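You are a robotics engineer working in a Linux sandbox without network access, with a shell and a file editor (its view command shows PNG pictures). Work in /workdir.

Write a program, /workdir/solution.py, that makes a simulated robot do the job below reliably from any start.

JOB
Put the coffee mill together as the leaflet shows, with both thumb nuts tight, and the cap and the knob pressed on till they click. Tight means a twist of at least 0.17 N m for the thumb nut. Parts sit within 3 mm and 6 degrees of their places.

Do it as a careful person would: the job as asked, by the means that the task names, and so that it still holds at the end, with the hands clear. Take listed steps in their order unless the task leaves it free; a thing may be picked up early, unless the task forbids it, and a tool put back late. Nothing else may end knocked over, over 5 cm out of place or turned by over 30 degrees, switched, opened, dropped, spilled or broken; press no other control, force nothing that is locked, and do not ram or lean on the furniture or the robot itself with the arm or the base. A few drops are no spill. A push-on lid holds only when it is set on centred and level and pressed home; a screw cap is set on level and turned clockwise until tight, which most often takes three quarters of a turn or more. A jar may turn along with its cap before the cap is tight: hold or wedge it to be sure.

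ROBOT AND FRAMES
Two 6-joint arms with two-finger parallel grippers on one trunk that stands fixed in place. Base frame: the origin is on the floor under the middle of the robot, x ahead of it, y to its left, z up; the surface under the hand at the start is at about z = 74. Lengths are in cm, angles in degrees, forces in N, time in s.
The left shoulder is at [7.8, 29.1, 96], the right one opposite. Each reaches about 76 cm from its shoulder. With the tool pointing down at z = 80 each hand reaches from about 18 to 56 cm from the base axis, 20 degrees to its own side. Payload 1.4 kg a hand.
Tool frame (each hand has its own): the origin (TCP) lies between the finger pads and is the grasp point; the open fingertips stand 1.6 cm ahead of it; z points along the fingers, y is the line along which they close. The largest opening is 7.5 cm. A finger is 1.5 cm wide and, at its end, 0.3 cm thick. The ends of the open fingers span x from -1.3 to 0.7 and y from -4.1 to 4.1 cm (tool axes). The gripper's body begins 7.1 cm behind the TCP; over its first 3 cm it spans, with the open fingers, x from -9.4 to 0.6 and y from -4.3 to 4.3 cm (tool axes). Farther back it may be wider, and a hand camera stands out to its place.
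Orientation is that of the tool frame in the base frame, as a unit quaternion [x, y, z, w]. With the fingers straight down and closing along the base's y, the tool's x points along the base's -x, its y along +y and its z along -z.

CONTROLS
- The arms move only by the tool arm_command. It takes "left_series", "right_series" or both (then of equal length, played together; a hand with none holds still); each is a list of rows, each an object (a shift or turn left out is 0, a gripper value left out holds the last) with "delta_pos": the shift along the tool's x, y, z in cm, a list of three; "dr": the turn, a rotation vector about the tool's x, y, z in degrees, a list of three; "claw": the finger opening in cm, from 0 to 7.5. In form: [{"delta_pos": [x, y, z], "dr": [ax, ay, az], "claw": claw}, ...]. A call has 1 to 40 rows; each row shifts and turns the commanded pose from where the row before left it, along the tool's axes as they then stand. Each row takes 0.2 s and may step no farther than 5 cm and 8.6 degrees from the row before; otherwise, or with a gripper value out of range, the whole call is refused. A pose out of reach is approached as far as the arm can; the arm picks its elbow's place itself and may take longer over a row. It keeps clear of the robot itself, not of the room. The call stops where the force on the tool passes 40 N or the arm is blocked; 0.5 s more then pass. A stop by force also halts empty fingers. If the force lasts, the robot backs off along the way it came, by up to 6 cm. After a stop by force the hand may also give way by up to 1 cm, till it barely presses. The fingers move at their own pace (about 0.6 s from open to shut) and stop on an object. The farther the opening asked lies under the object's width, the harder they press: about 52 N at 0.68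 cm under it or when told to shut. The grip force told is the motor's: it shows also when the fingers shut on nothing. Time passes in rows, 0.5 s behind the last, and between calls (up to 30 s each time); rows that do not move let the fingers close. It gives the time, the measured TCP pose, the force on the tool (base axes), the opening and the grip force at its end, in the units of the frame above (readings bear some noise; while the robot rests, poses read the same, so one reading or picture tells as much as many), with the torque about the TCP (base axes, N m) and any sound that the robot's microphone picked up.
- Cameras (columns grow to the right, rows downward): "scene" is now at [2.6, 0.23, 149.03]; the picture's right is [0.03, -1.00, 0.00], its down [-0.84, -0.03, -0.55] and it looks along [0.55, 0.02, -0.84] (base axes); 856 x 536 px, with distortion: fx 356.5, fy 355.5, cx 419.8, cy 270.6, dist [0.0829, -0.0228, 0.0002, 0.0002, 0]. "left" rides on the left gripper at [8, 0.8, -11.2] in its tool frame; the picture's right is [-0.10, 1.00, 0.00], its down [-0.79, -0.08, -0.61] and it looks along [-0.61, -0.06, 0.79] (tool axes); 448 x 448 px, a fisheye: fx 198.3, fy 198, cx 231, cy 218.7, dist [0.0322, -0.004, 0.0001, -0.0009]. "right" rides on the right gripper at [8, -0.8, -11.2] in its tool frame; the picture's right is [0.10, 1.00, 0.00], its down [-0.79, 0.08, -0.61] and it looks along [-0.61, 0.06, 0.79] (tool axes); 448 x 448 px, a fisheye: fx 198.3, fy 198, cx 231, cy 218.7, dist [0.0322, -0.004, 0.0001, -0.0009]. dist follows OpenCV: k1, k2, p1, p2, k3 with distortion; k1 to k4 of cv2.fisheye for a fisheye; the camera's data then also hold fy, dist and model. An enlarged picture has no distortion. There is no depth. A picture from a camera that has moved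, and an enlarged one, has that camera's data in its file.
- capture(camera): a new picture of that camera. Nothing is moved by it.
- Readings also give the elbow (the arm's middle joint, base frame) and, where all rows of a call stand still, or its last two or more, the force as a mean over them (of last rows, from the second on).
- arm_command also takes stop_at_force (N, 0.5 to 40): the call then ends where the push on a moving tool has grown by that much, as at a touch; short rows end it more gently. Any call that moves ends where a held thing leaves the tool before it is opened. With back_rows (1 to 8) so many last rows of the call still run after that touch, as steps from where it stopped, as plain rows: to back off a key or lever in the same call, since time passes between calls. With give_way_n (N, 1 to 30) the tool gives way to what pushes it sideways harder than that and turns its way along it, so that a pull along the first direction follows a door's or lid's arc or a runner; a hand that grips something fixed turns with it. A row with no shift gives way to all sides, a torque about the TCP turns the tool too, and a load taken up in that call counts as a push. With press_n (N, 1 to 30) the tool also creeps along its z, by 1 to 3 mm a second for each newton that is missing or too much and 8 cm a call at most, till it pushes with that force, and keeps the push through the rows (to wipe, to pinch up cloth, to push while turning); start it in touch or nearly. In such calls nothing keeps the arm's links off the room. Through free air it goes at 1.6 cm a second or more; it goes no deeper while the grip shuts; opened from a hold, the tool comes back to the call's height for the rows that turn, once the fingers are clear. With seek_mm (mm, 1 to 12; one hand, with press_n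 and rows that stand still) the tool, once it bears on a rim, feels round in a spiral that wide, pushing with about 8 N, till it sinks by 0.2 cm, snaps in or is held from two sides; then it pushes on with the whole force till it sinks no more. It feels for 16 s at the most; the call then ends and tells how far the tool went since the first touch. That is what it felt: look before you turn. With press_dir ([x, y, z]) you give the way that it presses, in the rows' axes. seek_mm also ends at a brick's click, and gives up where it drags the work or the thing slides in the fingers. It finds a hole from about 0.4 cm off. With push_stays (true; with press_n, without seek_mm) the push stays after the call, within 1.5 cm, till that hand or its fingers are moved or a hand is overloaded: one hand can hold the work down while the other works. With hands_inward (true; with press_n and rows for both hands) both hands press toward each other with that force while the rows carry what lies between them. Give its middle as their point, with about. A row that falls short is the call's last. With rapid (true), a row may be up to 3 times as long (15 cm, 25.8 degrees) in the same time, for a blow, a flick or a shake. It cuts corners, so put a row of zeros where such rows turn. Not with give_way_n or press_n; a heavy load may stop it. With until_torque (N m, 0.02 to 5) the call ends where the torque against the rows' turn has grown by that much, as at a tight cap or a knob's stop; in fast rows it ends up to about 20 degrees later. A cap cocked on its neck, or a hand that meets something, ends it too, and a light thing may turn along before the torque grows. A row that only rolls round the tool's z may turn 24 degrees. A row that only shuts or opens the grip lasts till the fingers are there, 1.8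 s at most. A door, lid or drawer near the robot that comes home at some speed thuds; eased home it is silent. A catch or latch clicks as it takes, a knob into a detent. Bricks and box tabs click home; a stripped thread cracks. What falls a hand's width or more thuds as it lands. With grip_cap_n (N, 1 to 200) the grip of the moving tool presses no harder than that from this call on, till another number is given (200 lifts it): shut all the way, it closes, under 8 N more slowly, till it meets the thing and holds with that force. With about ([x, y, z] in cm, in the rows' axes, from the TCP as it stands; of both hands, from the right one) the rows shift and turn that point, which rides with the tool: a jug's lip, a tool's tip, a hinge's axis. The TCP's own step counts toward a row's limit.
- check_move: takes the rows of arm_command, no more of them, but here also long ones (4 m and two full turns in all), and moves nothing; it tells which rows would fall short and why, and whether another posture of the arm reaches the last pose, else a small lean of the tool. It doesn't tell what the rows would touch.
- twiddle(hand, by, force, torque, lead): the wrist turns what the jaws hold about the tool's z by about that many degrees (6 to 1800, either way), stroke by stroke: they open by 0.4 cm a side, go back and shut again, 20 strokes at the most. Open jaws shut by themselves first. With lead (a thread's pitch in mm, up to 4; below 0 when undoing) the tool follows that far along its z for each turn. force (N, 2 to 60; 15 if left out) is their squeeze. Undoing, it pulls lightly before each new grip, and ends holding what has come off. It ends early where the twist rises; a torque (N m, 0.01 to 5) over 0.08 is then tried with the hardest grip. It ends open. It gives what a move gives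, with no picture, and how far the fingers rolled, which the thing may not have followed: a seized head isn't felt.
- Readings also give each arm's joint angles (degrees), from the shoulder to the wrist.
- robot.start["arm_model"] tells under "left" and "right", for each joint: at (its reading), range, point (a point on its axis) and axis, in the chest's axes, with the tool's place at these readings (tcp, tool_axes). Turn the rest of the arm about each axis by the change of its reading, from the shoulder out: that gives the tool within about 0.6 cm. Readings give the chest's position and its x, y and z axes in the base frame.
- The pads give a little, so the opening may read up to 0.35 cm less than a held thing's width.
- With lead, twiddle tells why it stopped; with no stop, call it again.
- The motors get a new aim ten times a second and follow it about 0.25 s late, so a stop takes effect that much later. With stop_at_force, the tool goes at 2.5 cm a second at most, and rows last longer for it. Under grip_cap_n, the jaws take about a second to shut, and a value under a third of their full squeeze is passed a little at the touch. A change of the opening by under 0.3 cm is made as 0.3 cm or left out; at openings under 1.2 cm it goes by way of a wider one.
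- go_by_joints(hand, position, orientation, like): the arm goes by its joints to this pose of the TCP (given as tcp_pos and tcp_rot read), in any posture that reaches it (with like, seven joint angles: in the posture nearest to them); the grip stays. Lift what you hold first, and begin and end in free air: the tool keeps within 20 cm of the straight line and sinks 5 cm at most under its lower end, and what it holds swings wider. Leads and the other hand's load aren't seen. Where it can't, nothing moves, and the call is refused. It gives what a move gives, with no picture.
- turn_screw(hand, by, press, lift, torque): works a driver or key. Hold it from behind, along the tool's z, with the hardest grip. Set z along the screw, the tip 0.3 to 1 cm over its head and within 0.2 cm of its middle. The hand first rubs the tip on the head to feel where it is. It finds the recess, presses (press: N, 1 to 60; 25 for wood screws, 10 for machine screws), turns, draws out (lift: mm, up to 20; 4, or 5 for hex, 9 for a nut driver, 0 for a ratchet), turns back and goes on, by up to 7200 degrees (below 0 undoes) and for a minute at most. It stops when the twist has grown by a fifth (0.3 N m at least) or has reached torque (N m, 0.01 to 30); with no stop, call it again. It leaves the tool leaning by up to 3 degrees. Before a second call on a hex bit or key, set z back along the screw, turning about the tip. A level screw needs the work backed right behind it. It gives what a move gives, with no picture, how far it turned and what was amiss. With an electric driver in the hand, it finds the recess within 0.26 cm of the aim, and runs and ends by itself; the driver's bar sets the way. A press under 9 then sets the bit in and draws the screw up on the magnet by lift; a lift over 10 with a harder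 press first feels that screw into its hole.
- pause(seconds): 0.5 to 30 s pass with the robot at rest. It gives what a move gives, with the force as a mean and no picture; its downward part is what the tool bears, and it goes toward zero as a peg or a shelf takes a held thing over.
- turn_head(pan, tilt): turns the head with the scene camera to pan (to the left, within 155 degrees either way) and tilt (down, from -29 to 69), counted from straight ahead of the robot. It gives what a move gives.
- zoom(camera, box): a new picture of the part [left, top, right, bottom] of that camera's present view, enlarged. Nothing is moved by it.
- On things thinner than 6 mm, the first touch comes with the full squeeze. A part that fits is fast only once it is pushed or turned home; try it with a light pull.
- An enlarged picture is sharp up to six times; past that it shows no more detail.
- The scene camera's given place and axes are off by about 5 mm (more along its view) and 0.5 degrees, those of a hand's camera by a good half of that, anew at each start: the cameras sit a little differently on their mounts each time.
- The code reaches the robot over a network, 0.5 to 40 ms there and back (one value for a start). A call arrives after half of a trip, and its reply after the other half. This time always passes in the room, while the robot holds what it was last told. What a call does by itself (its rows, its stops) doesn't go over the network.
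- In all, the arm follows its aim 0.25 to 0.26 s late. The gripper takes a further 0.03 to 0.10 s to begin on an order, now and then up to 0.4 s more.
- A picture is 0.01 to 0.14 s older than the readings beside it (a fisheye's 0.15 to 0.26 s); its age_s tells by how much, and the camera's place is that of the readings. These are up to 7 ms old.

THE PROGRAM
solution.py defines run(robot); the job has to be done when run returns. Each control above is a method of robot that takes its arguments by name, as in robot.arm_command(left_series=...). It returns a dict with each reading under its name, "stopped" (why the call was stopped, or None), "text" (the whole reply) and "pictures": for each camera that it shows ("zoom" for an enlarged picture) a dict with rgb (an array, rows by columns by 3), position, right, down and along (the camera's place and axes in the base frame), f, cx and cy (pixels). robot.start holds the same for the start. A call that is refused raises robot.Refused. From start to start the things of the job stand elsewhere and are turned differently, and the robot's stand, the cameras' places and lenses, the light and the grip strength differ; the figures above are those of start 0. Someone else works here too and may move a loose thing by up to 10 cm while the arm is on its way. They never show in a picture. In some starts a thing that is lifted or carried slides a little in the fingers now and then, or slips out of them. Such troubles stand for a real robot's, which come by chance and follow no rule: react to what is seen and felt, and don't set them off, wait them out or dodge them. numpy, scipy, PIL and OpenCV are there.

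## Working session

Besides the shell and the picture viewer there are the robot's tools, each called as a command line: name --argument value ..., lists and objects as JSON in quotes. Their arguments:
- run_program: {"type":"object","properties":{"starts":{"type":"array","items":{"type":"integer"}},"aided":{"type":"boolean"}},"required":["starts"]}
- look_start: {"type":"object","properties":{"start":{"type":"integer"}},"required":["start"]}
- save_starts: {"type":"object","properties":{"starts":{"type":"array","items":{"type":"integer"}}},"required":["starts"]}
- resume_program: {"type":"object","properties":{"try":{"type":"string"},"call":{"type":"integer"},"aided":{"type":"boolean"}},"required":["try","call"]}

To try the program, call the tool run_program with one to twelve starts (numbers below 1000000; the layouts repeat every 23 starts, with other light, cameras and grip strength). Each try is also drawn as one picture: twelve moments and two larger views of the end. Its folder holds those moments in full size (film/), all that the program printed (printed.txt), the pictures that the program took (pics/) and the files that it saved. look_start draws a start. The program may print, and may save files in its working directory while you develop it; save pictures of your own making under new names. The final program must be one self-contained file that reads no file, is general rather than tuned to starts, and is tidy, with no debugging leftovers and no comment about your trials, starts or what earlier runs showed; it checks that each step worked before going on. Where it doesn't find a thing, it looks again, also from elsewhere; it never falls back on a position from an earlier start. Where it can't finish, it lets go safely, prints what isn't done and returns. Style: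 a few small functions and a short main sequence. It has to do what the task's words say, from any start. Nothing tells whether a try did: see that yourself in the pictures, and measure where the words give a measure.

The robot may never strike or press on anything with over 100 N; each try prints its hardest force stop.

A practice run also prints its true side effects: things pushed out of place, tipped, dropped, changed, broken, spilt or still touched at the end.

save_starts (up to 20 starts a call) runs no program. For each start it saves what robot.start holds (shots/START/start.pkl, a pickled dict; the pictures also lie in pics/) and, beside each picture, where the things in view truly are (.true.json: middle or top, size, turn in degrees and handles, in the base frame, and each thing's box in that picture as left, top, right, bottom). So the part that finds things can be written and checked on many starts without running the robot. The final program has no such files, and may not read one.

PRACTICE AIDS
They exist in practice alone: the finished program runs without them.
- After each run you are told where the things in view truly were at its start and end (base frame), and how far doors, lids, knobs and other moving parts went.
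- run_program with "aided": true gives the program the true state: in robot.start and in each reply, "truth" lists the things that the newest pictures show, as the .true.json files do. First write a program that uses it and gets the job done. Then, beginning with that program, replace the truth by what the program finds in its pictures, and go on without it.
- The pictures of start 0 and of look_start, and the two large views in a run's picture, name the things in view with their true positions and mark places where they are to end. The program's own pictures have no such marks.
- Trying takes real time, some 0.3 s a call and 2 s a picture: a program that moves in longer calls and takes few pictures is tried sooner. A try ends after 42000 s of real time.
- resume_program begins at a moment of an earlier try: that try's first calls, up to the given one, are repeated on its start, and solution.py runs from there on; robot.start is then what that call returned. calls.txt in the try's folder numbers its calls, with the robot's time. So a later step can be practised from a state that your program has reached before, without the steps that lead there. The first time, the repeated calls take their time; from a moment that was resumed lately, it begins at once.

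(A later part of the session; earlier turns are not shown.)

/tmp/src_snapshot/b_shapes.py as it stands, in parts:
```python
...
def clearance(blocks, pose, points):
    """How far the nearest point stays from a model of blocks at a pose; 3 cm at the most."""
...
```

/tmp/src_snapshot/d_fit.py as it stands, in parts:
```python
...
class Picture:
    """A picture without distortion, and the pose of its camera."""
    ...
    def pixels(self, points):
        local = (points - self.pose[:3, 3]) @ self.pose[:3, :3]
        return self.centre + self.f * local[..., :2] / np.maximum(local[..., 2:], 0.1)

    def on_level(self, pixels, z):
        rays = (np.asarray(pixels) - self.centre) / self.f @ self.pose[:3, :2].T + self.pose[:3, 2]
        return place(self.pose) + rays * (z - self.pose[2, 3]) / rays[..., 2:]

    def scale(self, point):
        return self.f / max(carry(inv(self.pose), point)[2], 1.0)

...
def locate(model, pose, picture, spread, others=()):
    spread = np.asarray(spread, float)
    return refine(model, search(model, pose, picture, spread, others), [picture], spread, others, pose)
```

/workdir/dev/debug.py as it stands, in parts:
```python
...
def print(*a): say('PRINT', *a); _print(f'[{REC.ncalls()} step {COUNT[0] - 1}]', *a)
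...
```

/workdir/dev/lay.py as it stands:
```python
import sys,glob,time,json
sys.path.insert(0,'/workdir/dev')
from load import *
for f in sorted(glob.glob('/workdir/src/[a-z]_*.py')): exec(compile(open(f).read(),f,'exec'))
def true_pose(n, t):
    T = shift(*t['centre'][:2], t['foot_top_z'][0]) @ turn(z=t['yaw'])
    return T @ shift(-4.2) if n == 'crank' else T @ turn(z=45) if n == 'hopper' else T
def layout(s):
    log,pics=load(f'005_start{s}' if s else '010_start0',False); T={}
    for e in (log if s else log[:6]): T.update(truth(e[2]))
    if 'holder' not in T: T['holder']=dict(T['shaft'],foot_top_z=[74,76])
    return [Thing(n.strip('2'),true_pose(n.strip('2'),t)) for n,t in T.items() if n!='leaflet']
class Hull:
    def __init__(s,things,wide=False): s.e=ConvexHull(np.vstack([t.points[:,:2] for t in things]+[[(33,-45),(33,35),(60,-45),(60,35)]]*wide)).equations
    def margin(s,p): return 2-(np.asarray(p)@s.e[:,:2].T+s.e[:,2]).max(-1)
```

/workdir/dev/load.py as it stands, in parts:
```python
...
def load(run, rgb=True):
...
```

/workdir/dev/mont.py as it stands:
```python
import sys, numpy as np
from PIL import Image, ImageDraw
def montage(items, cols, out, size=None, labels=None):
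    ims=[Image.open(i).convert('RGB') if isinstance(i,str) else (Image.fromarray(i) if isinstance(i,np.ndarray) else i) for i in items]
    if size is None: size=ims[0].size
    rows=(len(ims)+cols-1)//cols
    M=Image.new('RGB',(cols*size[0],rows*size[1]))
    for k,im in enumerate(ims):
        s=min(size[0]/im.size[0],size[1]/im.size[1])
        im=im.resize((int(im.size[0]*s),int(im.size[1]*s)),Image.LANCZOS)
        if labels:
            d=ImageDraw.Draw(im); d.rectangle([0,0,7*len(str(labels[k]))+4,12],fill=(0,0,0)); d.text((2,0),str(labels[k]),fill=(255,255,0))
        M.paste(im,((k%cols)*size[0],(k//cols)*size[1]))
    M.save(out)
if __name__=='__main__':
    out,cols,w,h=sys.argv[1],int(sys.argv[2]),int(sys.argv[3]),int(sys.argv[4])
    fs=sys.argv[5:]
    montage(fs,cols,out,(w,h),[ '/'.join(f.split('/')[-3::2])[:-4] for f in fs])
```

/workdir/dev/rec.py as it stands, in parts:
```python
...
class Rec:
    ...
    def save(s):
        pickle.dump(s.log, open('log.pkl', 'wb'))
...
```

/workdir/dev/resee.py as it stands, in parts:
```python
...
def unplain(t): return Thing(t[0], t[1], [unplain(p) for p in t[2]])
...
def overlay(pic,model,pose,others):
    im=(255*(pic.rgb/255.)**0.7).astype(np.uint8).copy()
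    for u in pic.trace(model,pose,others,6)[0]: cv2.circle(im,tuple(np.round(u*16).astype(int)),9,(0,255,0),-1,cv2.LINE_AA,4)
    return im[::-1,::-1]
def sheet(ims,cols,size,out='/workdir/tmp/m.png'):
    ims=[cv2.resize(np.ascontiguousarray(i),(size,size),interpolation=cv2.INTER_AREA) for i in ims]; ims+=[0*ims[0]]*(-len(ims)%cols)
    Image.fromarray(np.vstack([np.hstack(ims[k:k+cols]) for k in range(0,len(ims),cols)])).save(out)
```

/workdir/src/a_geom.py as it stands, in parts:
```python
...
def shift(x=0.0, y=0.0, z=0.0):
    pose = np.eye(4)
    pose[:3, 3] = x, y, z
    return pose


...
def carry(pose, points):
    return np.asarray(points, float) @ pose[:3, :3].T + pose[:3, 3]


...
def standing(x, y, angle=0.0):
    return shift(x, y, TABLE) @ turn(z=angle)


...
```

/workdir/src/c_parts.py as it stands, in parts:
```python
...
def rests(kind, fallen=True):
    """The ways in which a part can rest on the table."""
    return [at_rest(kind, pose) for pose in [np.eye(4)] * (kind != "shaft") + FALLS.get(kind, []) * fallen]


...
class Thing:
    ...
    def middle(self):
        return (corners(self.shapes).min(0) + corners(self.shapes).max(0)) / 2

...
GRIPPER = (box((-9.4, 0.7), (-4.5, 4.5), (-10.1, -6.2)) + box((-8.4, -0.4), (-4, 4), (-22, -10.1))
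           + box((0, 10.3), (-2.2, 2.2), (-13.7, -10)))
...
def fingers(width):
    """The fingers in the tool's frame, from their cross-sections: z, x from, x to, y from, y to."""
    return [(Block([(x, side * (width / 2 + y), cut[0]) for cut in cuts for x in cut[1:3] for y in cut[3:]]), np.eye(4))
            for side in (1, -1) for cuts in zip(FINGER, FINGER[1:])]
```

run_program --starts '[78,207,208,210,211,213,215,217,218]' --aided true

```text
start 78: the program ran to its end; ended at 1108 s after 309 calls; force stops 0; side effects: none; picture: runs/040_start78/film.png
truly, at the start (base frame, cm): coffee mill case middle [52.3, -21.1, 79.7], turned -135.0 degrees; burr shaft middle [35.4, -16.3, 81.7], turned -134.0 degrees; ring burr middle [44.6, -7.6, 75.4], turned 99.0 degrees; bean hopper middle [65.7, -3.7, 76.3], turned -41.0 degrees; hopper lid middle [57.8, 7.0, 74.8], turned 71.0 degrees; steel spacer middle [25.8, -31.5, 74.5], turned -127.0 degrees; mill crank middle [33.0, -4.0, 75.0], turned 137.0 degrees; grounds drawer middle [41.4, 4.3, 76.2], turned 164.0 degrees; thumb nut middle [66.0, 15.4, 74.7], turned -41.0 degrees; thumb nut middle [51.1, 18.2, 74.7], turned -106.0 degrees; shaft cap middle [20.1, -30.6, 74.9], turned 79.0 degrees; crank knob middle [23.4, -16.9, 75.7], turned 95.0 degrees; shaft holder middle [35.4, -16.3, 75.0], turned -134.0 degrees; leaflet middle [65.6, -40.8, 87.3], turned -125.0 degrees
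truly, at the end (base frame, cm): coffee mill case middle [52.3, -21.1, 79.7], turned -135.0 degrees; burr shaft middle [35.5, -16.4, 81.7], turned -133.0 degrees; ring burr middle [44.6, -7.6, 75.4], turned 99.0 degrees; bean hopper middle [65.7, -3.7, 76.3], turned -41.0 degrees; hopper lid middle [58.8, 11.9, 74.8], turned 71.0 degrees; steel spacer middle [25.8, -31.5, 74.5], turned -127.0 degrees; mill crank middle [33.0, -4.0, 75.0], turned 137.0 degrees; grounds drawer middle [41.6, 4.2, 76.2], turned 164.0 degrees; thumb nut middle [66.0, 15.4, 74.7], turned -41.0 degrees; thumb nut middle [51.1, 18.2, 74.7], turned -106.0 degrees; shaft cap middle [20.1, -30.6, 74.9], turned 79.0 degrees; crank knob middle [23.4, -16.9, 75.7], turned 95.0 degrees
[58 step 1] closer cap [65.2, 15.2] tilt 0 axis -132 share 0.52
[88 step 1] Trouble: the hand did not get to its place
[133 step 1] Trouble: the cap is nowhere to be seen
[168 step 1] Trouble: the cap is nowhere to be seen
[203 step 1] Trouble: the cap is nowhere to be seen
[238 step 1] Trouble: the cap is nowhere to be seen
[273 step 1] Trouble: the cap is nowhere to be seen
[308 step 1] Trouble: the cap is nowhere to be seen
[308 step 1] Not done: setting the case within reach, the shaft, the ring burr, the hopper, the first nut, tightening it, the second nut, tightening it, the lid, the spacer, the crank, the cap, pressing it on, the knob, pressing it on, the drawer, shutting it
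real 1554 cpu 424 MB 359 feels 0

start 207: the program ran to its end; ended at 1268 s after 450 calls; force stops 0; side effects: none; picture: runs/040_start207/film.png
truly, at the start (base frame, cm): coffee mill case middle [55.6, 2.8, 79.7], turned -83.0 degrees; burr shaft middle [58.6, -10.3, 81.7], turned -109.0 degrees; ring burr middle [43.5, -20.0, 75.4], turned -13.0 degrees; bean hopper middle [51.5, 20.0, 76.3], turned 2.0 degrees; hopper lid middle [42.6, 33.9, 74.8], turned -73.0 degrees; steel spacer middle [38.2, -31.6, 74.5], turned -56.0 degrees; mill crank middle [47.5, -32.6, 75.0], turned -61.0 degrees; grounds drawer middle [37.8, 13.1, 76.2], turned 178.0 degrees; thumb nut middle [62.9, 32.6, 74.7], turned 46.0 degrees; thumb nut middle [38.9, 24.4, 74.7], turned -173.0 degrees; shaft cap middle [51.3, -23.8, 74.9], turned -151.0 degrees; crank knob middle [50.6, -17.6, 75.7], turned -29.0 degrees; shaft holder middle [58.6, -10.3, 75.0], turned -109.0 degrees
truly, at the end (base frame, cm): coffee mill case middle [49.0, 2.6, 79.7], turned -131.0 degrees; ring burr middle [49.0, 2.5, 83.3], turned 21.0 degrees; bean hopper middle [49.1, 2.5, 86.0], turned 49.0 degrees; hopper lid middle [49.1, 2.5, 88.7], turned -158.0 degrees; steel spacer middle [49.1, 2.5, 90.1], turned 58.0 degrees; mill crank middle [46.2, -0.6, 91.4], turned -133.0 degrees; grounds drawer middle [53.2, 42.0, 76.2], turned -150.0 degrees; thumb nut middle [48.4, 9.6, 85.4], turned -4.0 degrees; thumb nut middle [49.5, -4.5, 85.4], turned 55.0 degrees; shaft cap middle [49.0, 2.4, 92.8], turned -43.0 degrees; crank knob middle [43.3, -3.6, 92.6], turned 4.0 degrees
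[83 step 2] Trouble: TEST LAID shaft [56.0, -24.0] tilt 96 axis -120
[94 step 2] closer shaft [56.3, -24.2] tilt 96 axis -117 share 0.74
[136 step 3] Trouble: TEST LAID ring [38.0, -21.0] tilt 90 axis -120
[146 step 3] closer ring [38.5, -21.2] tilt 90 axis -120 share 0.73
[202 step 5] cannot lay nut
[225 step 7] cannot lay nut
[278 step 10] cannot lay spacer
[301 step 11] cannot lay crank
[326 step 12] cannot lay cap
[378 step 14] Trouble: TEST LAID knob [41.0, -11.9] tilt 71 axis 150
[389 step 14] closer knob [41.1, -11.6] tilt 71 axis 149 share 0.95
real 1720 cpu 327 MB 351 feels 2

start 208: the program ran to its end; ended at 1324 s after 461 calls; force stops 0; side effects: none; picture: runs/040_start208/film.png
truly, at the start (base frame, cm): coffee mill case middle [62.2, 0.0, 79.7], turned -180.0 degrees; burr shaft middle [47.1, -14.2, 81.7], turned -56.0 degrees; ring burr middle [48.6, -4.1, 75.4], turned -94.0 degrees; bean hopper middle [51.9, 23.3, 76.3], turned 87.0 degrees; hopper lid middle [51.2, 47.9, 74.8], turned -26.0 degrees; steel spacer middle [45.4, 8.3, 74.5], turned -171.0 degrees; mill crank middle [51.4, -28.3, 75.0], turned 103.0 degrees; grounds drawer middle [37.8, 18.6, 76.2], turned -158.0 degrees; thumb nut middle [64.5, 14.1, 74.7], turned 90.0 degrees; thumb nut middle [41.0, 0.3, 74.7], turned 132.0 degrees; shaft cap middle [36.1, -14.8, 74.9], turned 149.0 degrees; crank knob middle [40.4, -38.2, 75.7], turned -86.0 degrees; shaft holder middle [47.1, -14.2, 75.0], turned -56.0 degrees
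truly, at the end (base frame, cm): coffee mill case middle [49.7, 1.3, 79.7], turned -140.0 degrees; burr shaft middle [49.5, 1.2, 86.1], turned -51.0 degrees; ring burr middle [49.6, 1.2, 83.3], turned 65.0 degrees; bean hopper middle [49.5, 1.2, 86.0], turned 40.0 degrees; hopper lid middle [49.5, 1.2, 88.7], turned -31.0 degrees; steel spacer middle [49.5, 1.1, 90.1], turned -86.0 degrees; mill crank middle [46.1, -1.5, 91.3], turned -143.0 degrees; grounds drawer middle [37.8, 18.6, 76.2], turned -158.0 degrees; thumb nut middle [50.3, 8.3, 85.4], turned 70.0 degrees; thumb nut middle [49.0, -5.8, 85.4], turned -88.0 degrees; shaft cap middle [49.4, 1.1, 92.8], turned 83.0 degrees; crank knob middle [42.8, -4.0, 92.5], turned 3.0 degrees
[54 step 1] Trouble: the nut is not where it should be
[65 step 1] closer nut [48.3, 4.4] tilt 0 axis 38 share 0.93
[66 step 1] closer spacer [37.6, 33.1] tilt 0 axis 94 share 0.83
[129 step 2] Trouble: TEST LAID shaft [56.0, -12.0] tilt 96 axis -90
[140 step 2] closer nut [38.2, -5.9] tilt 0 axis -20 share 0.92
[141 step 2] closer spacer [37.6, 33.1] tilt 0 axis 68 share 0.80
[142 step 2] closer ring [40.6, -24.0] tilt 0 axis -31 share 0.81
[143 step 2] closer shaft [56.0, -12.5] tilt 96 axis -90 share 0.65
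[170 step 3] cannot lay ring
[225 step 5] cannot lay nut
[251 step 7] cannot lay nut
[300 step 10] cannot lay spacer
[320 step 11] cannot lay crank
[343 step 12] cannot lay cap
[392 step 14] Trouble: TEST LAID knob [38.0, -35.9] tilt 71 axis 30
[402 step 14] closer knob [38.2, -36.3] tilt 71 axis 22 share 0.81
real 1811 cpu 356 MB 360 feels 5

start 210: the program ran to its end; ended at 1353 s after 478 calls; force stops 0; side effects: none; picture: runs/040_start210/film.png
truly, at the start (base frame, cm): coffee mill case middle [42.3, 4.9, 79.7], turned 115.0 degrees; burr shaft middle [45.6, -12.8, 81.7], turned -108.0 degrees; ring burr middle [53.6, 17.9, 75.4], turned 12.0 degrees; bean hopper middle [72.7, 7.8, 76.3], turned 53.0 degrees; hopper lid middle [77.1, 35.6, 74.8], turned 168.0 degrees; steel spacer middle [37.1, -18.0, 74.5], turned -26.0 degrees; mill crank middle [27.9, -13.9, 75.0], turned 8.0 degrees; grounds drawer middle [62.0, 24.3, 76.2], turned -136.0 degrees; thumb nut middle [59.3, 5.3, 74.7], turned 105.0 degrees; thumb nut middle [46.3, 20.8, 74.7], turned 25.0 degrees; shaft cap middle [52.1, 25.6, 74.9], turned 26.0 degrees; crank knob middle [29.5, -1.9, 75.7], turned -161.0 degrees; shaft holder middle [45.6, -12.8, 75.0], turned -108.0 degrees
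truly, at the end (base frame, cm): coffee mill case middle [49.3, 4.2, 79.7], turned -142.0 degrees; burr shaft middle [49.4, 4.2, 86.1], turned -142.0 degrees; ring burr middle [49.4, 4.2, 83.3], turned 20.0 degrees; bean hopper middle [49.4, 4.1, 86.0], turned 38.0 degrees; hopper lid middle [49.4, 4.1, 88.7], turned 130.0 degrees; steel spacer middle [49.4, 4.1, 90.1], turned -3.0 degrees; mill crank middle [46.1, 1.5, 91.4], turned -141.0 degrees; grounds drawer middle [62.0, 24.3, 76.2], turned -136.0 degrees; thumb nut middle [50.1, 11.2, 85.4], turned 90.0 degrees; thumb nut middle [48.5, -2.8, 85.4], turned 15.0 degrees; shaft cap middle [49.4, 4.1, 92.8], turned -71.0 degrees; crank knob middle [42.9, -1.1, 92.6], turned 133.0 degrees
[86 step 2] Trouble: TEST LAID shaft [47.0, -24.0] tilt 96 axis -60
[97 step 2] closer nut [38.1, -8.9] tilt 0 axis -60 share 0.95
[98 step 2] closer shaft [47.2, -24.3] tilt 96 axis -60 share 0.64
[130 step 3] cannot lay ring
[207 step 5] cannot lay nut
[239 step 7] cannot lay nut
[305 step 10] cannot lay spacer
[330 step 11] cannot lay crank
[354 step 12] cannot lay cap
[386 step 14] cannot lay knob
real 1777 cpu 323 MB 356 feels 3

start 211: the program ran to its end; ended at 1990 s after 656 calls; force stops 0; side effects: none; picture: runs/040_start211/film.png
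truly, at the start (base frame, cm): coffee mill case middle [53.9, -11.1, 79.7], turned 153.0 degrees; burr shaft middle [49.6, -25.3, 81.7], turned -97.0 degrees; ring burr middle [34.3, -37.1, 75.4], turned 118.0 degrees; bean hopper middle [54.8, 9.5, 76.3], turned 73.0 degrees; hopper lid middle [33.6, 33.7, 74.8], turned -71.0 degrees; steel spacer middle [42.8, -26.9, 74.5], turned -96.0 degrees; grounds drawer middle [36.9, 14.1, 76.2], turned -41.0 degrees; thumb nut middle [57.0, 20.9, 74.7], turned -92.0 degrees; thumb nut middle [52.0, 21.3, 74.7], turned 160.0 degrees; shaft cap middle [35.6, -44.2, 74.9], turned -24.0 degrees; crank knob middle [32.1, -4.9, 75.7], turned -77.0 degrees; shaft holder middle [49.6, -25.3, 75.0], turned -97.0 degrees
truly, at the end (base frame, cm): coffee mill case middle [35.7, -10.0, 79.7], turned 171.0 degrees; burr shaft middle [35.7, -10.0, 86.1], turned -112.0 degrees; ring burr middle [35.8, -9.9, 83.3], turned -100.0 degrees; bean hopper middle [35.8, -10.0, 86.0], turned -9.0 degrees; hopper lid middle [33.6, 33.7, 74.8], turned -71.0 degrees; steel spacer middle [42.8, -26.9, 74.5], turned -96.0 degrees; mill crank middle [59.6, -31.3, 75.0], turned 138.0 degrees; grounds drawer middle [36.9, 14.1, 76.2], turned -41.0 degrees; thumb nut middle [41.4, -5.8, 85.4], turned -122.0 degrees; thumb nut middle [30.0, -14.1, 84.8], turned -141.0 degrees; shaft cap middle [35.6, -44.2, 74.9], turned -24.0 degrees; crank knob middle [32.0, -23.9, 75.7], turned 163.0 degrees
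[77 step 2] Trouble: TEST LAID shaft [47.0, -39.0] tilt 96 axis -120
[88 step 2] closer knob [32.0, -23.7] tilt 0 axis -37 share 0.91
[89 step 2] closer shaft [47.1, -38.7] tilt 96 axis -120 share 0.72
[129 step 2] Trouble: the shaft does not go on
[149 step 2] closer knob [32.0, -23.7] tilt 0 axis -27 share 0.91
[176 step 3] cannot lay ring
[227 step 5] cannot lay nut
[250 step 7] cannot lay nut
[260 step 7] Trouble: the nut slipped out of the fingers
[270 step 7] closer knob [32.0, -23.7] tilt 0 axis -29 share 0.90
[271 step 7] closer nut [50.6, 10.2] tilt 0 axis 12 share 0.78
[313 step 7] Trouble: the nut does not go on
[331 step 7] closer nut [51.1, 9.8] tilt 0 axis 21 share 0.79
[332 step 7] closer knob [32.0, -23.7] tilt 0 axis -25 share 0.91
[381 step 7] Trouble: the nut does not sit right
[391 step 7] closer knob [32.0, -23.7] tilt 0 axis -25 share 0.90
[448 step 7] Trouble: the nut is nowhere to be seen
[514 step 7] Trouble: the nut is nowhere to be seen
[583 step 7] Trouble: the nut is nowhere to be seen
[655 step 7] Trouble: the nut is nowhere to be seen
[655 step 7] Not done: the second nut, tightening it, the lid, the spacer, the crank, the cap, pressing it on, the knob, pressing it on, the drawer, shutting it
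real 2338 cpu 580 MB 371 feels 4

start 213: the program ran to its end; ended at 1390 s after 490 calls; force stops 0; side effects: none; picture: runs/040_start213/film.png
truly, at the start (base frame, cm): coffee mill case middle [58.2, -2.3, 79.7], turned 17.0 degrees; burr shaft middle [51.0, -19.5, 81.7], turned -64.0 degrees; ring burr middle [42.3, -34.8, 75.4], turned 162.0 degrees; bean hopper middle [58.5, 19.5, 76.3], turned -135.0 degrees; hopper lid middle [40.3, 12.6, 74.8], turned -78.0 degrees; steel spacer middle [41.8, -21.0, 74.5], turned 144.0 degrees; mill crank middle [54.5, -42.9, 75.0], turned -110.0 degrees; grounds drawer middle [37.9, 29.0, 76.2], turned 124.0 degrees; thumb nut middle [46.5, -9.4, 74.7], turned -57.0 degrees; thumb nut middle [39.2, 5.5, 74.7], turned 166.0 degrees; shaft cap middle [48.5, -30.4, 74.9], turned 74.0 degrees; shaft holder middle [51.0, -19.5, 75.0], turned -64.0 degrees
truly, at the end (base frame, cm): coffee mill case middle [39.7, 5.6, 79.7], turned 31.0 degrees; burr shaft middle [39.7, 5.8, 86.1], turned -149.0 degrees; ring burr middle [39.7, 5.7, 83.3], turned -119.0 degrees; bean hopper middle [39.7, 5.8, 86.0], turned -149.0 degrees; hopper lid middle [39.6, 5.8, 88.7], turned 55.0 degrees; steel spacer middle [39.7, 5.8, 90.1], turned -110.0 degrees; mill crank middle [43.3, 8.0, 91.3], turned 30.0 degrees; grounds drawer middle [37.9, 29.0, 76.2], turned 124.0 degrees; thumb nut middle [38.0, -1.2, 85.4], turned 5.0 degrees; thumb nut middle [41.4, 12.5, 85.4], turned 74.0 degrees; shaft cap middle [39.7, 5.9, 92.8], turned 45.0 degrees; crank knob middle [46.8, 10.1, 92.5], turned -109.0 degrees
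[115 step 2] Trouble: TEST LAID shaft [53.0, -30.0] tilt 96 axis -120
[126 step 2] closer nut [37.8, -12.3] tilt 0 axis 2 share 0.98
[127 step 2] closer nut [46.9, 20.9] tilt 0 axis 30 share 0.89
[128 step 2] closer shaft [55.0, -29.3] tilt 96 axis -124 share 0.72
[170 step 3] Trouble: TEST LAID ring [35.0, -27.0] tilt 90 axis -120
[180 step 3] closer nut [37.8, -12.3] tilt 0 axis 5 share 0.98
[181 step 3] closer nut [46.9, 20.9] tilt 0 axis 42 share 0.91
[182 step 3] closer ring [35.1, -27.2] tilt 90 axis -120 share 0.82
[234 step 5] cannot lay nut
[258 step 7] cannot lay nut
[307 step 10] cannot lay spacer
[330 step 11] cannot lay crank
[352 step 12] cannot lay cap
[408 step 14] Trouble: TEST LAID knob [53.0, 0.0] tilt 71 axis -90
[418 step 14] closer knob [52.7, 0.1] tilt 71 axis -93 share 0.81
real 1829 cpu 375 MB 359 feels 2

start 215: the program ran to its end; ended at 1346 s after 467 calls; force stops 0; side effects: none; picture: runs/040_start215/film.png
truly, at the start (base frame, cm): coffee mill case middle [54.9, -3.6, 79.7], turned -110.0 degrees; burr shaft middle [63.8, -19.1, 81.7], turned -102.0 degrees; ring burr middle [36.4, 5.2, 75.4], turned -82.0 degrees; bean hopper middle [54.0, 17.6, 76.3], turned 134.0 degrees; hopper lid middle [54.1, 42.9, 74.8], turned 122.0 degrees; steel spacer middle [37.6, -2.1, 74.5], turned 161.0 degrees; mill crank middle [48.0, -17.4, 75.0], turned -169.0 degrees; grounds drawer middle [38.9, 41.6, 76.2], turned -11.0 degrees; thumb nut middle [37.2, 14.4, 74.7], turned 33.0 degrees; thumb nut middle [35.8, 22.3, 74.7], turned 159.0 degrees; shaft cap middle [36.1, -27.2, 74.9], turned -101.0 degrees; crank knob middle [49.8, -34.9, 75.7], turned 116.0 degrees
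truly, at the end (base frame, cm): coffee mill case middle [51.1, -0.6, 79.7], turned -140.0 degrees; burr shaft middle [51.0, -0.5, 86.1], turned -52.0 degrees; ring burr middle [51.1, -0.5, 83.3], turned -114.0 degrees; bean hopper middle [51.0, -0.5, 86.0], turned 40.0 degrees; hopper lid middle [51.0, -0.4, 88.7], turned 132.0 degrees; steel spacer middle [51.0, -0.5, 90.1], turned 97.0 degrees; mill crank middle [47.6, -3.1, 91.3], turned -142.0 degrees; grounds drawer middle [38.9, 41.6, 76.2], turned -11.0 degrees; thumb nut middle [51.7, 6.5, 85.4], turned 104.0 degrees; thumb nut middle [50.5, -7.6, 85.4], turned 126.0 degrees; shaft cap middle [50.9, -0.5, 92.8], turned 7.0 degrees; crank knob middle [44.4, -5.6, 92.5], turned 156.0 degrees
[63 step 2] Trouble: TEST LAID shaft [59.0, -33.0] tilt 96 axis -120
[74 step 2] closer shaft [59.4, -33.6] tilt 96 axis -120 share 0.73
[115 step 2] Trouble: the shaft does not go on
[178 step 3] Trouble: TEST LAID ring [44.0, 9.0] tilt 90 axis -150
[189 step 3] closer ring [43.9, 9.1] tilt 90 axis -150 share 0.79
[241 step 5] cannot lay nut
[267 step 7] cannot lay nut
[319 step 10] cannot lay spacer
[340 step 11] cannot lay crank
[362 step 12] cannot lay cap
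[416 step 14] Trouble: TEST LAID knob [53.0, -15.0] tilt 71 axis -90
[426 step 14] closer knob [52.9, -15.1] tilt 71 axis -90 share 0.74
real 1798 cpu 355 MB 356 feels 3

start 217: the program ran to its end; ended at 1131 s after 384 calls; force stops 0; side effects: none; picture: runs/040_start217/film.png
truly, at the start (base frame, cm): coffee mill case middle [57.3, -24.3, 79.7], turned -113.0 degrees; burr shaft middle [47.3, -6.6, 81.7], turned -59.0 degrees; ring burr middle [63.6, 6.2, 75.4], turned -99.0 degrees; bean hopper middle [52.9, 30.5, 76.3], turned -5.0 degrees; hopper lid middle [55.3, 47.2, 74.8], turned 21.0 degrees; steel spacer middle [37.4, -30.4, 74.5], turned 155.0 degrees; mill crank middle [32.6, -22.2, 75.0], turned 82.0 degrees; grounds drawer middle [35.4, 19.7, 76.2], turned -65.0 degrees; thumb nut middle [37.2, 34.7, 74.7], turned 37.0 degrees; thumb nut middle [41.4, 40.7, 74.7], turned 115.0 degrees; shaft cap middle [52.9, 10.9, 74.9], turned 101.0 degrees; crank knob middle [32.8, 4.0, 75.7], turned 59.0 degrees; shaft holder middle [47.3, -6.6, 75.0], turned -59.0 degrees
truly, at the end (base frame, cm): coffee mill case middle [35.9, -16.1, 79.7], turned -22.0 degrees; burr shaft middle [36.0, -16.1, 86.1], turned -22.0 degrees; bean hopper middle [36.0, -16.1, 86.0], turned -22.0 degrees; hopper lid middle [36.0, -16.1, 88.7], turned -76.0 degrees; steel spacer middle [36.1, -16.1, 90.1], turned 102.0 degrees; mill crank middle [40.1, -17.7, 91.3], turned -22.0 degrees; grounds drawer middle [35.4, 19.7, 76.2], turned -65.0 degrees; thumb nut middle [29.4, -18.9, 85.4], turned -79.0 degrees; thumb nut middle [42.4, -13.3, 85.4], turned -42.0 degrees; shaft cap middle [36.2, -16.1, 92.8], turned 124.0 degrees; crank knob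 middle [43.9, -19.2, 92.4], turned -67.0 degrees
[42 step 1] Trouble: the crank slipped out of the fingers
[53 step 1] closer crank [32.1, -22.2] tilt 0 axis 62 share 0.87
[83 step 2] cannot lay shaft
[121 step 3] Trouble: TEST LAID ring [50.0, 6.0] tilt 90 axis -150
[132 step 3] closer ring [49.8, 6.3] tilt 90 axis -150 share 0.95
[186 step 5] cannot lay nut
[215 step 7] cannot lay nut
[268 step 10] cannot lay spacer
[290 step 11] cannot lay crank
[311 step 12] cannot lay cap
[347 step 14] cannot lay knob
real 1625 cpu 324 MB 352 feels 2

start 218: the program ran to its end; ended at 1111 s after 378 calls; force stops 0; side effects: none; picture: runs/040_start218/film.png
truly, at the start (base frame, cm): coffee mill case middle [44.3, -28.1, 79.7], turned -92.0 degrees; burr shaft middle [52.7, -6.1, 81.7], turned -62.0 degrees; ring burr middle [44.3, 2.1, 75.4], turned -32.0 degrees; bean hopper middle [33.3, 15.3, 76.3], turned 80.0 degrees; hopper lid middle [39.1, 29.3, 74.8], turned -166.0 degrees; steel spacer middle [36.4, 0.4, 74.5], turned 124.0 degrees; mill crank middle [31.7, -11.7, 75.0], turned -84.0 degrees; grounds drawer middle [29.0, 40.9, 76.2], turned -118.0 degrees; thumb nut middle [26.8, 30.5, 74.7], turned -88.0 degrees; thumb nut middle [49.7, 38.8, 74.7], turned 159.0 degrees; shaft cap middle [49.6, 15.2, 74.9], turned -8.0 degrees; crank knob middle [28.8, -31.9, 75.7], turned -6.0 degrees; shaft holder middle [52.7, -6.1, 75.0], turned -62.0 degrees
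truly, at the end (base frame, cm): coffee mill case middle [37.8, -14.2, 79.7], turned -20.0 degrees; ring burr middle [37.8, -14.2, 83.3], turned -121.0 degrees; bean hopper middle [37.8, -14.1, 86.0], turned -21.0 degrees; hopper lid middle [37.9, -14.1, 88.7], turned -142.0 degrees; steel spacer middle [37.9, -14.0, 90.1], turned 102.0 degrees; mill crank middle [41.9, -15.5, 91.3], turned -20.0 degrees; grounds drawer middle [29.0, 40.9, 76.2], turned -118.0 degrees; thumb nut middle [44.2, -11.3, 85.4], turned -85.0 degrees; thumb nut middle [31.4, -17.2, 85.4], turned 17.0 degrees; shaft cap middle [38.0, -14.0, 92.8], turned -117.0 degrees; crank knob middle [45.8, -16.8, 92.5], turned -55.0 degrees
[61 step 2] cannot lay shaft
[101 step 3] Trouble: TEST LAID ring [50.0, 6.0] tilt 90 axis 90
[111 step 3] closer ring [49.8, 6.5] tilt 90 axis 90 share 0.81
[143 step 4] Trouble: the hopper has been moved
[176 step 5] cannot lay nut
[207 step 7] cannot lay nut
[260 step 10] cannot lay spacer
[282 step 11] cannot lay crank
[303 step 12] cannot lay cap
[340 step 14] cannot lay knob
real 1618 cpu 305 MB 350 feels 3
```

```bash
cd /workdir; grep -h "SURVEY\|site\|PRINT" runs/039_start78/log.txt | head -3 | cut -c1-420;  grep -h "SURVEY\|site\|PRINT\|pick" runs/040_start78/log.txt | head -9 | cut -c1-420; ls runs/040_start78 | head -30 | tr '\n' ' '; python - <<'E'
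from PIL import Image; import glob
f=sorted(glob.glob('/workdir/runs/040_start78/s0*.jpg'))[0]; im=Image.open(f); im.resize((1400,582)).save('/workdir/tmp/m.png')
E
python dev/calls.py 040_start211 258 382 nut nut2 2>&1 | grep -v '^[0-9]* [lr] ' | grep -v 'watch case' | cut -c1-220
```

```text
[11 11s] SURVEY case(51.8,-20.9,-135) shaft(34.8,-16.0) lid(57.3,7.6) drawer(40.8,4.8,164) hopper(65.4,-3.2,-176) knob(22.7,-16.8) nut(50.6,18.9) nut(65.6,16.1) spacer(25.1,-31.5) ring(44.0,-7.3) crank(35.4,-6.6,137) leaflet(58.6,-35.3,-35) holder(34.8,-16.0,46) missing ['cap']
[37 99s] PRINT Trouble: the left arm met something on its way
[47 109s] SURVEY case(52.3,-21.1,-135) shaft(35.3,-16.3) lid(57.8,7.4) drawer(41.3,4.6,164) hopper(65.8,-3.4,4) knob(23.2,-17.0) nut(51.1,18.7) nut(66.1,15.9) spacer(25.6,-31.6) ring(44.5,-7.5) crank(35.9,-6.8,137) leaflet(59.1,-35.5,-36) holder(35.3,-16.3,46) missing ['cap']
[11 11s] SURVEY case(52.0,-21.0,-135) shaft(34.8,-16.0) lid(57.3,7.6) drawer(40.8,4.8,164) hopper(65.4,-3.2,4) knob(22.7,-16.8) nut(50.6,18.9) nut(65.6,16.1) spacer(25.1,-31.4) ring(44.0,-7.3) crank(35.4,-6.6,137) leaflet(58.5,-35.3,-35) holder(34.8,-16.0,46) missing ['cap']
[58 168s] PRINT closer cap [65.2, 15.2] tilt 0 axis -132 share 0.52
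[58 168s] site [48.00  4.00 74.00] -130
[58 168s] pick left lid [57.57  7.48 74.00] lean 35 w 2.4 q [-23.00  55.00  77.00  13.00   5.00   6.00]
[74 214s] pick left drawer [41.11  4.67 74.01] lean 35 w 6.29 q [-22.00  44.00  96.00  37.00  35.00  83.00]
[88 258s] PRINT Trouble: the hand did not get to its place
[100 297s] SURVEY case(52.3,-21.1,-135) shaft(35.2,-16.3) lid(58.6,12.4) hopper(65.7,-3.4,4) knob(23.0,-16.9) nut(50.9,18.8) nut(65.9,16.0) spacer(25.4,-31.6) ring(44.3,-7.4) crank(35.7,-6.7,137) leaflet(58.9,-35.4,-36) holder(35.2,-16.3,47) missing ['cap']
[133 446s] PRINT Trouble: the cap is nowhere to be seen
[143 454s] SURVEY case(52.3,-21.1,-135) shaft(35.2,-16.3) lid(58.6,12.4) drawer(41.2,4.6,164) hopper(65.7,-3.4,4) knob(23.0,-16.9) nut(50.9,18.8) nut(65.9,16.0) spacer(25.4,-31.6) ring(44.3,-7.4) crank(35.7,-6.7,137) leaflet(58.9,-35.4,-36) holder(35.2,-16.3,47) missing ['cap']
calls.txt film film.png log.pkl log.txt o0011.png o0100.png o0143.png o0178.png o0213.png o0248.png o0283.png pics printed.txt s0011.jpg s0100.jpg s0143.jpg s0178.jpg s0213.jpg s0248.jpg s0283.jpg solution.py states.pkl v0013.jpg v0015.jpg v0018.jpg v0021.jpg v0025.jpg v0027.jpg v0030.jpg 258 see_load nut 0.75 [51.7, 21.5, 77.2] 0 [0.0, 0.0, -0.1, 0.4, 0.7, -0.0] ('nut', [41.4, -5.8, 85.4], -122.0, 0) ('nut2', [51.7, 21.4, 78.0], 160.0, 1)
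271 SURVEY ('nut', [50.6, 10.2, 74.0], -90, 0)
273 watch nut 0.67 [51.1, 10.5, 73.6] -90 [0.5, 0.2, -0.4, 0.5, 0.6, -0.0] ('nut', [41.4, -5.8, 85.4], -122.0, 0) ('nut2', [51.1, 10.5, 74.7], -118.0, 180)
276 watch nut 0.77 [51.3, 10.5, 73.6] -90 [0.3, -0.0, -0.3, 0.5, 0.4, 0.1] ('nut', [41.4, -5.8, 85.4], -122.0, 0) ('nut2', [51.1, 10.5, 74.7], -118.0, 180)
282 see_load nut 0.57 [51.0, 10.6, 77.3] -90 [0.2, -0.1, -0.2, 0.4, 0.4, -0.0] ('nut', [41.4, -5.8, 85.4], -122.0, 0) ('nut2', [50.8, 10.7, 78.2], -118.0, 179)
291 see_load nut 0.55 [29.9, -14.0, 86.4] -114 [-0.2, 0.3, 0.3, -3.1, -2.1, -0.0] ('nut', [41.4, -5.8, 85.4], -122.0, 0) ('nut2', [30.0, -14.2, 87.4], -142.0, 179)
317 see_load nut 0.48 [51.0, 10.5, 77.9] -90 [-0.1, 0.1, 0.1, 1.1, 2.3, 0.1] ('nut', [41.4, -5.8, 85.4], -122.0, 0) ('nut2', [51.2, 10.1, 78.6], -118.0, 174)
332 SURVEY ('nut', [51.1, 9.8, 74.0], 0, 0)
334 watch nut 0.7 [51.6, 10.0, 73.7] 0 [0.5, 0.2, -0.3, 0.4, 0.6, 0.0]
337 watch nut 0.76 [51.7, 10.0, 73.7] 0 [0.3, -0.0, -0.3, 0.3, 0.5, 0.0]
342 see_load nut 0.62 [51.3, 10.2, 77.3] 0 [-0.1, 0.1, 0.1, -2.2, -2.3, 0.0] ('nut', [41.4, -5.8, 85.4], -122.0, 0) ('nut2', [51.3, 10.1, 77.9], -117.0, 179)
350 see_load nut 0.58 [30.0, -14.2, 86.0] -24 [0.0, -0.0, -0.0, -0.1, -0.3, -0.0] ('nut', [41.4, -5.8, 85.4], -122.0, 0) ('nut2', [30.2, -14.4, 87.1], -141.0, 177)
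374 check_seated nut 0.67 [30.0, -14.1, 83.4] -24 [-0.1, 0.1, -0.9, 1.1, 0.4, 0.1] ('nut', [41.4, -5.8, 85.4], -122.0, 0) ('nut2', [30.0, -14.1, 84.8], -141.0, 180)
377 check_seated nut 0.67 [30.0, -14.1, 83.4] -24 [-0.1, 0.1, -0.9, 1.2, 0.5, 0.1] ('nut', [41.4, -5.8, 85.4], -122.0, 0) ('nut2', [30.0, -14.1, 84.8], -141.0, 180)
380 check_seated nut 0.68 [30.0, -14.2, 83.4] -24 [-0.1, 0.1, -0.9, 1.2, 0.4, 0.0] ('nut', [41.4, -5.8, 85.4], -122.0, 0) ('nut2', [30.0, -14.1, 84.8], -141.0, 180)
```

View /workdir/tmp/m.png

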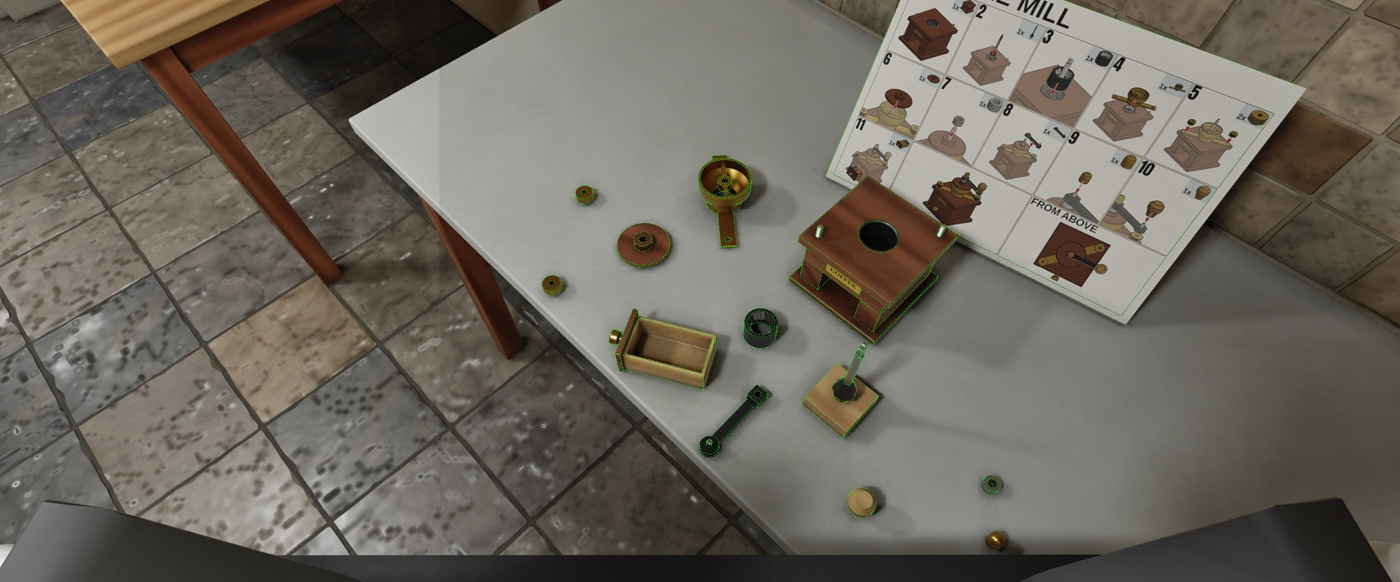

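```bash
cd /workdir && cat > tmp/t9.py <<'E'
import sys; sys.path.insert(0,'/workdir/dev')
from resee import *
ims=[]
for run in sorted(glob.glob('/workdir/runs/040*')):
    run=run.split('/')[-1]; log,pics=load(run,False); n=0
    for i,(name,kw,r) in enumerate(log):
        if name not in('note','start'): n+=1
        if name=='note' and kw['what']=='overview' and n<12 and run.endswith('78'):
            pic=Picture(dict(rgb=np.zeros((840,2020,3),np.uint8),f=1000,cx=1010,cy=430),kw['pose']); print('edge',pic.on_level([1400,801],74))
        if name=='note' and kw['what']=='closer' and kw['thing'][0]=='nut':
            p=dict([p for p in pics if p['at']<i][-1]); p['rgb']=np.array(Image.open(p['file']).convert('RGB')); pic=Picture(p,kw['cam']); th=unplain(kw['thing'])
            fits=[max((locate(th.model,standing(*th.middle[:2],a)@rest,pic,[.5,.5,.02,.1,.1,10]) for a in (0,30,60)),key=lambda f:f.share) for rest in rests('nut')[::2]]
            print(run,n,[(round(f.share,2),f.count) for f in fits],pic.scale(th.middle))
            if len(ims)<18:
                u=pic.pixels(th.middle).astype(int); c=lambda im: im[u[1]-60:u[1]+60,u[0]-60:u[0]+60]
                ims+=[c((255*(pic.rgb/255.)**.7).astype(np.uint8))]+[c(overlay(pic,th.model,f.pose,[])[::-1,::-1]) for f in fits]
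sheet(ims,6,230)
E
python tmp/t9.py; python dev/calls.py 040_start78 74 90 drawer 2>&1 | cut -c1-200; grep -A14 "pick left drawer" runs/040_start78/log.txt | cut -c1-150 | head -18
```

```text
040_start208 65 [(0.94, 92), (0.55, 135)] 24.293453840286936
040_start208 140 [(0.93, 96), (0.55, 141)] 25.82951512646089
040_start210 97 [(0.95, 87), (0.56, 127)] 23.325591528787367
040_start211 271 [(0.79, 93), (0.81, 136)] 24.698999040489543
040_start211 331 [(0.79, 93), (0.81, 135)] 24.590292593379303
040_start213 126 [(0.98, 115), (0.62, 168)] 30.62221627739967
040_start213 127 [(0.89, 109), (0.55, 159)] 28.913640556424973
040_start213 180 [(0.98, 115), (0.6, 168)] 30.621707110176864
040_start213 181 [(0.91, 109), (0.55, 159)] 28.9137579421491
edge [ 17.92 -27.93  74.  ]
74 l 8 [58.4, 12.1, 81.4] [-1, 0, 0] 3.25 
75 l 18 [42.7, 9.1, 83.5] [2, 1, -1] 7.5 
76 watch drawer 0.87 [41.3, 4.4, 74.0] 163 [0.2, -0.3, -0.0, 0.2, 0.4, -0.6] ('drawer', [41.4, 4.3, 76.2], 164.0, 0)
77 l 16 [42.7, 8.5, 80.5] [0, -1, 1] 7.5 
78 watch drawer 0.8 [41.4, 4.5, 74.0] 164 [0.1, 0.1, -0.0, -0.1, 0.0, 0.5] ('drawer', [41.4, 4.3, 76.2], 164.0, 0)
79 l 18 [42.8, 8.5, 76.9] [0, -1, 1] 7.5 
80 l 2 [42.8, 8.5, 76.9] [-1, -1, 1] 6.33 
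81 l 9 [42.7, 8.5, 82.4] [-1, 0, 0] 6.33 
82 see_load drawer 0.68 [41.1, 4.5, 79.5] 164 [0.0, 0.1, -0.0, -0.1, 0.2, 0.1] ('drawer', [41.3, 4.4, 81.7], 164.0, 1)
83 l 33 [29.1, -10.6, 80.6] [-1, 1, -1] 6.33 
84 see_load drawer 0.77 [28.7, -14.6, 77.3] -180 [0.0, -0.0, 0.0, -0.0, -0.1, -0.0] ('drawer', [29.0, -14.7, 79.4], -179.0, 1)
85 l 14 [29.4, -11.4, 79.2] [0, 0, 1] 6.33 
86 l 10 [29.6, -11.5, 79.1] [0, -1, 2] 6.33 
87 l 11 [29.6, -11.4, 79.1] [-1, 0, 3] 6.33 
88 l 11 [29.5, -11.5, 79.1] [0, 0, 2] 6.33 
89 l 40 [38.0, 35.7, 80.9] [1, 0, -2] 6.33 
90 l 40 [9.7, 50.5, 101.2] [1, 1, -1] 6.33 
[74 214s] pick left drawer [41.11  4.67 74.01] lean 35 w 6.29 q [-22.00  44.00  96.00  37.00  35.00  83.00]
[76 222s]   watch l drawer 0.87 [ 0.16 -0.28 -0.03  0.20  0.36 -0.59] [-0.2, 0.2, 0.1, -0.1, 0.2, -0.8, -0.1, 0.4, -0.3, 0.3, -0.8, 0.0]
[77 226s]     ease settle [-0.06 -0.03 -0.00 -0.05 -0.03  0.03]
[78 226s]   watch l drawer 0.80 [ 0.14  0.09 -0.01 -0.06  0.05  0.47] [-0.2, 0.2, 0.1, -0.2, 0.2, -0.8, -0.2, 0.5, -0.3, 0.3, -0.8, 0.0]
[79 231s]     ease reach_down [-0.04 -0.05  0.09 -0.02 -0.05 -0.27]
[80 232s]     grip (0,) 6.33
[82 235s]   see_load l drawer 0.68 [ 0.00  0.07 -0.04 -0.09  0.21  0.07] 
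[82 235s] put down [ 29.00 -15.00  74.00] 180
[84 246s]   see_load l drawer 0.77 [ 0.00 -0.02  0.01 -0.05 -0.07 -0.01] 
[85 250s]     ease settle [ 0.14 -0.41  0.61 -0.99 -0.75 -0.34]
[86 252s]     ease settle [ 0.26 -0.53  0.57 -1.42 -0.62 -0.22]
[87 255s]     ease settle [ 0.33 -0.50  0.55 -1.43 -0.73 -0.02]
[88 258s]     ease settle [ 0.24 -0.58  0.52 -1.42 -0.87 -0.48]
[88 258s] PRINT Trouble: the hand did not get to its place
[100 297s] SURVEY case(52.3,-21.1,-135) shaft(35.2,-16.3) lid(58.6,12.4) hopper(65.7,-3.4,4) knob(23.0,-16.9) nut(50.9,18.8) nut(65.9,16.0) spacer(25.
```

View /workdir/tmp/m.png

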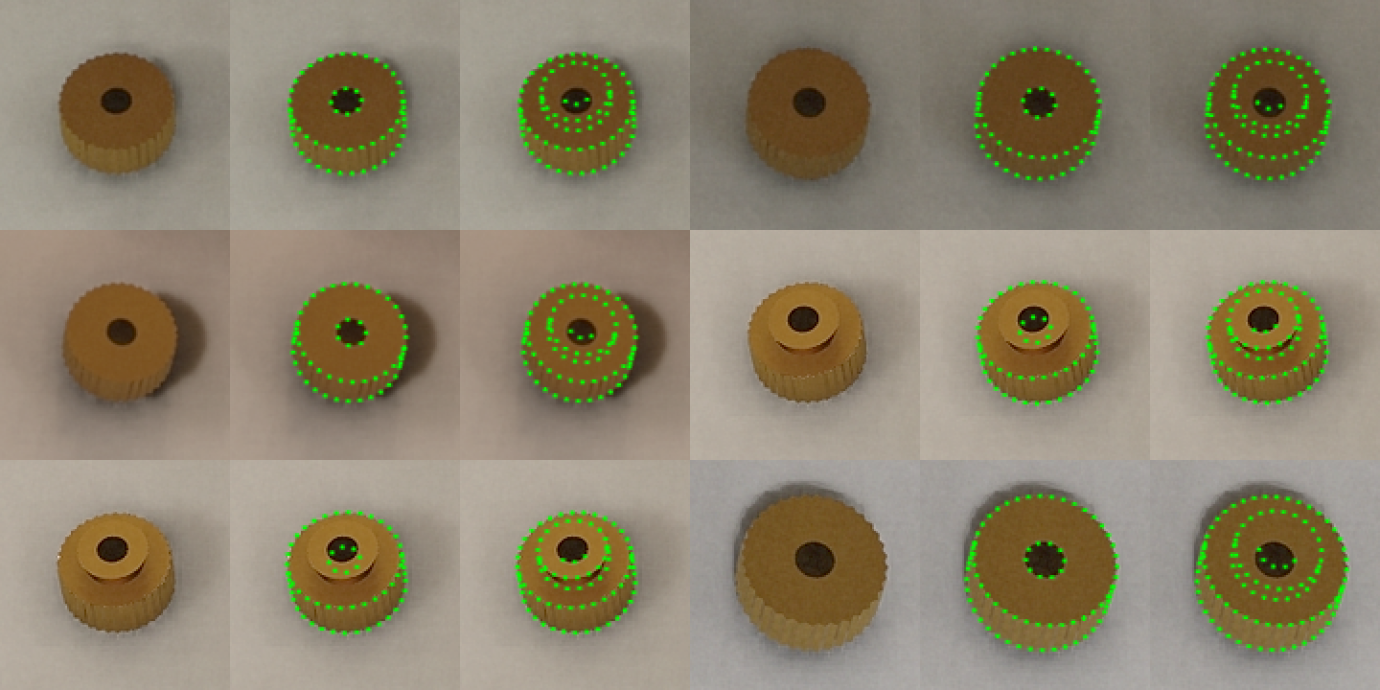

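```bash
cd /workdir && cat > tmp/t10.py <<'E'
import sys; sys.path.insert(0,'/workdir/dev')
from resee import *
log,pics=load('040_start78',False); n=0
for name,kw,r in log:
    if name not in('note','start'): n+=1
    if name=='note' and kw['what']=='see' and n==84:
        things=[unplain(t) for t in kw['things']]; tool=shift(z=-1.5)@kw['tool']; print(kw['q'].round())
        for t in things: print(t.kind,round(clearance(GRIPPER,tool,t.points),1),round(clearance(fingers(6.3),tool,t.points),1),round(KDTree(t.points).query(carry(tool,unplain(kw['load']).points))[0].min(),1))
    if name=='arm_command' and n in(83,85,88): print(r['left_joint angles'],r['left_wrist_torque'],r['left_contact_force'])
E
python tmp/t10.py; python dev/mont.py tmp/m.png 2 450 450 runs/040_start78/v0082.jpg runs/040_start78/v0084.jpg
```

```text
[56.3, 35.6, 0.0, 102.8, 12.1, 71.3, -29.0] [0.01, 0.03, -0.04] [-0.7, 1.2, -1.2]
[-56.  36. 103.  12.  19.  29.]
case 3.0 3.0 11.3
shaft 1.7 2.9 2.3
hopper 3.0 3.0 26.3
knob 3.0 3.0 1.6
nut 3.0 3.0 33.6
nut 3.0 3.0 41.8
spacer 3.0 3.0 10.1
ring 3.0 3.0 10.8
crank 3.0 3.0 4.5
cap 3.0 3.0 41.2
lid 3.0 3.0 31.6
leaflet 3.0 3.0 30.8
holder 3.0 2.3 0.1
[56.4, 38.0, 0.0, 103.2, 7.5, 71.1, -29.3] [-0.03, 0.0, 0.0] [0.2, -0.3, 0.7]
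[56.4, 38.3, 0.0, 103.1, 6.9, 70.9, -29.4] [-0.13, -0.08, 0.0] [0.1, 0.1, 2.4]
```

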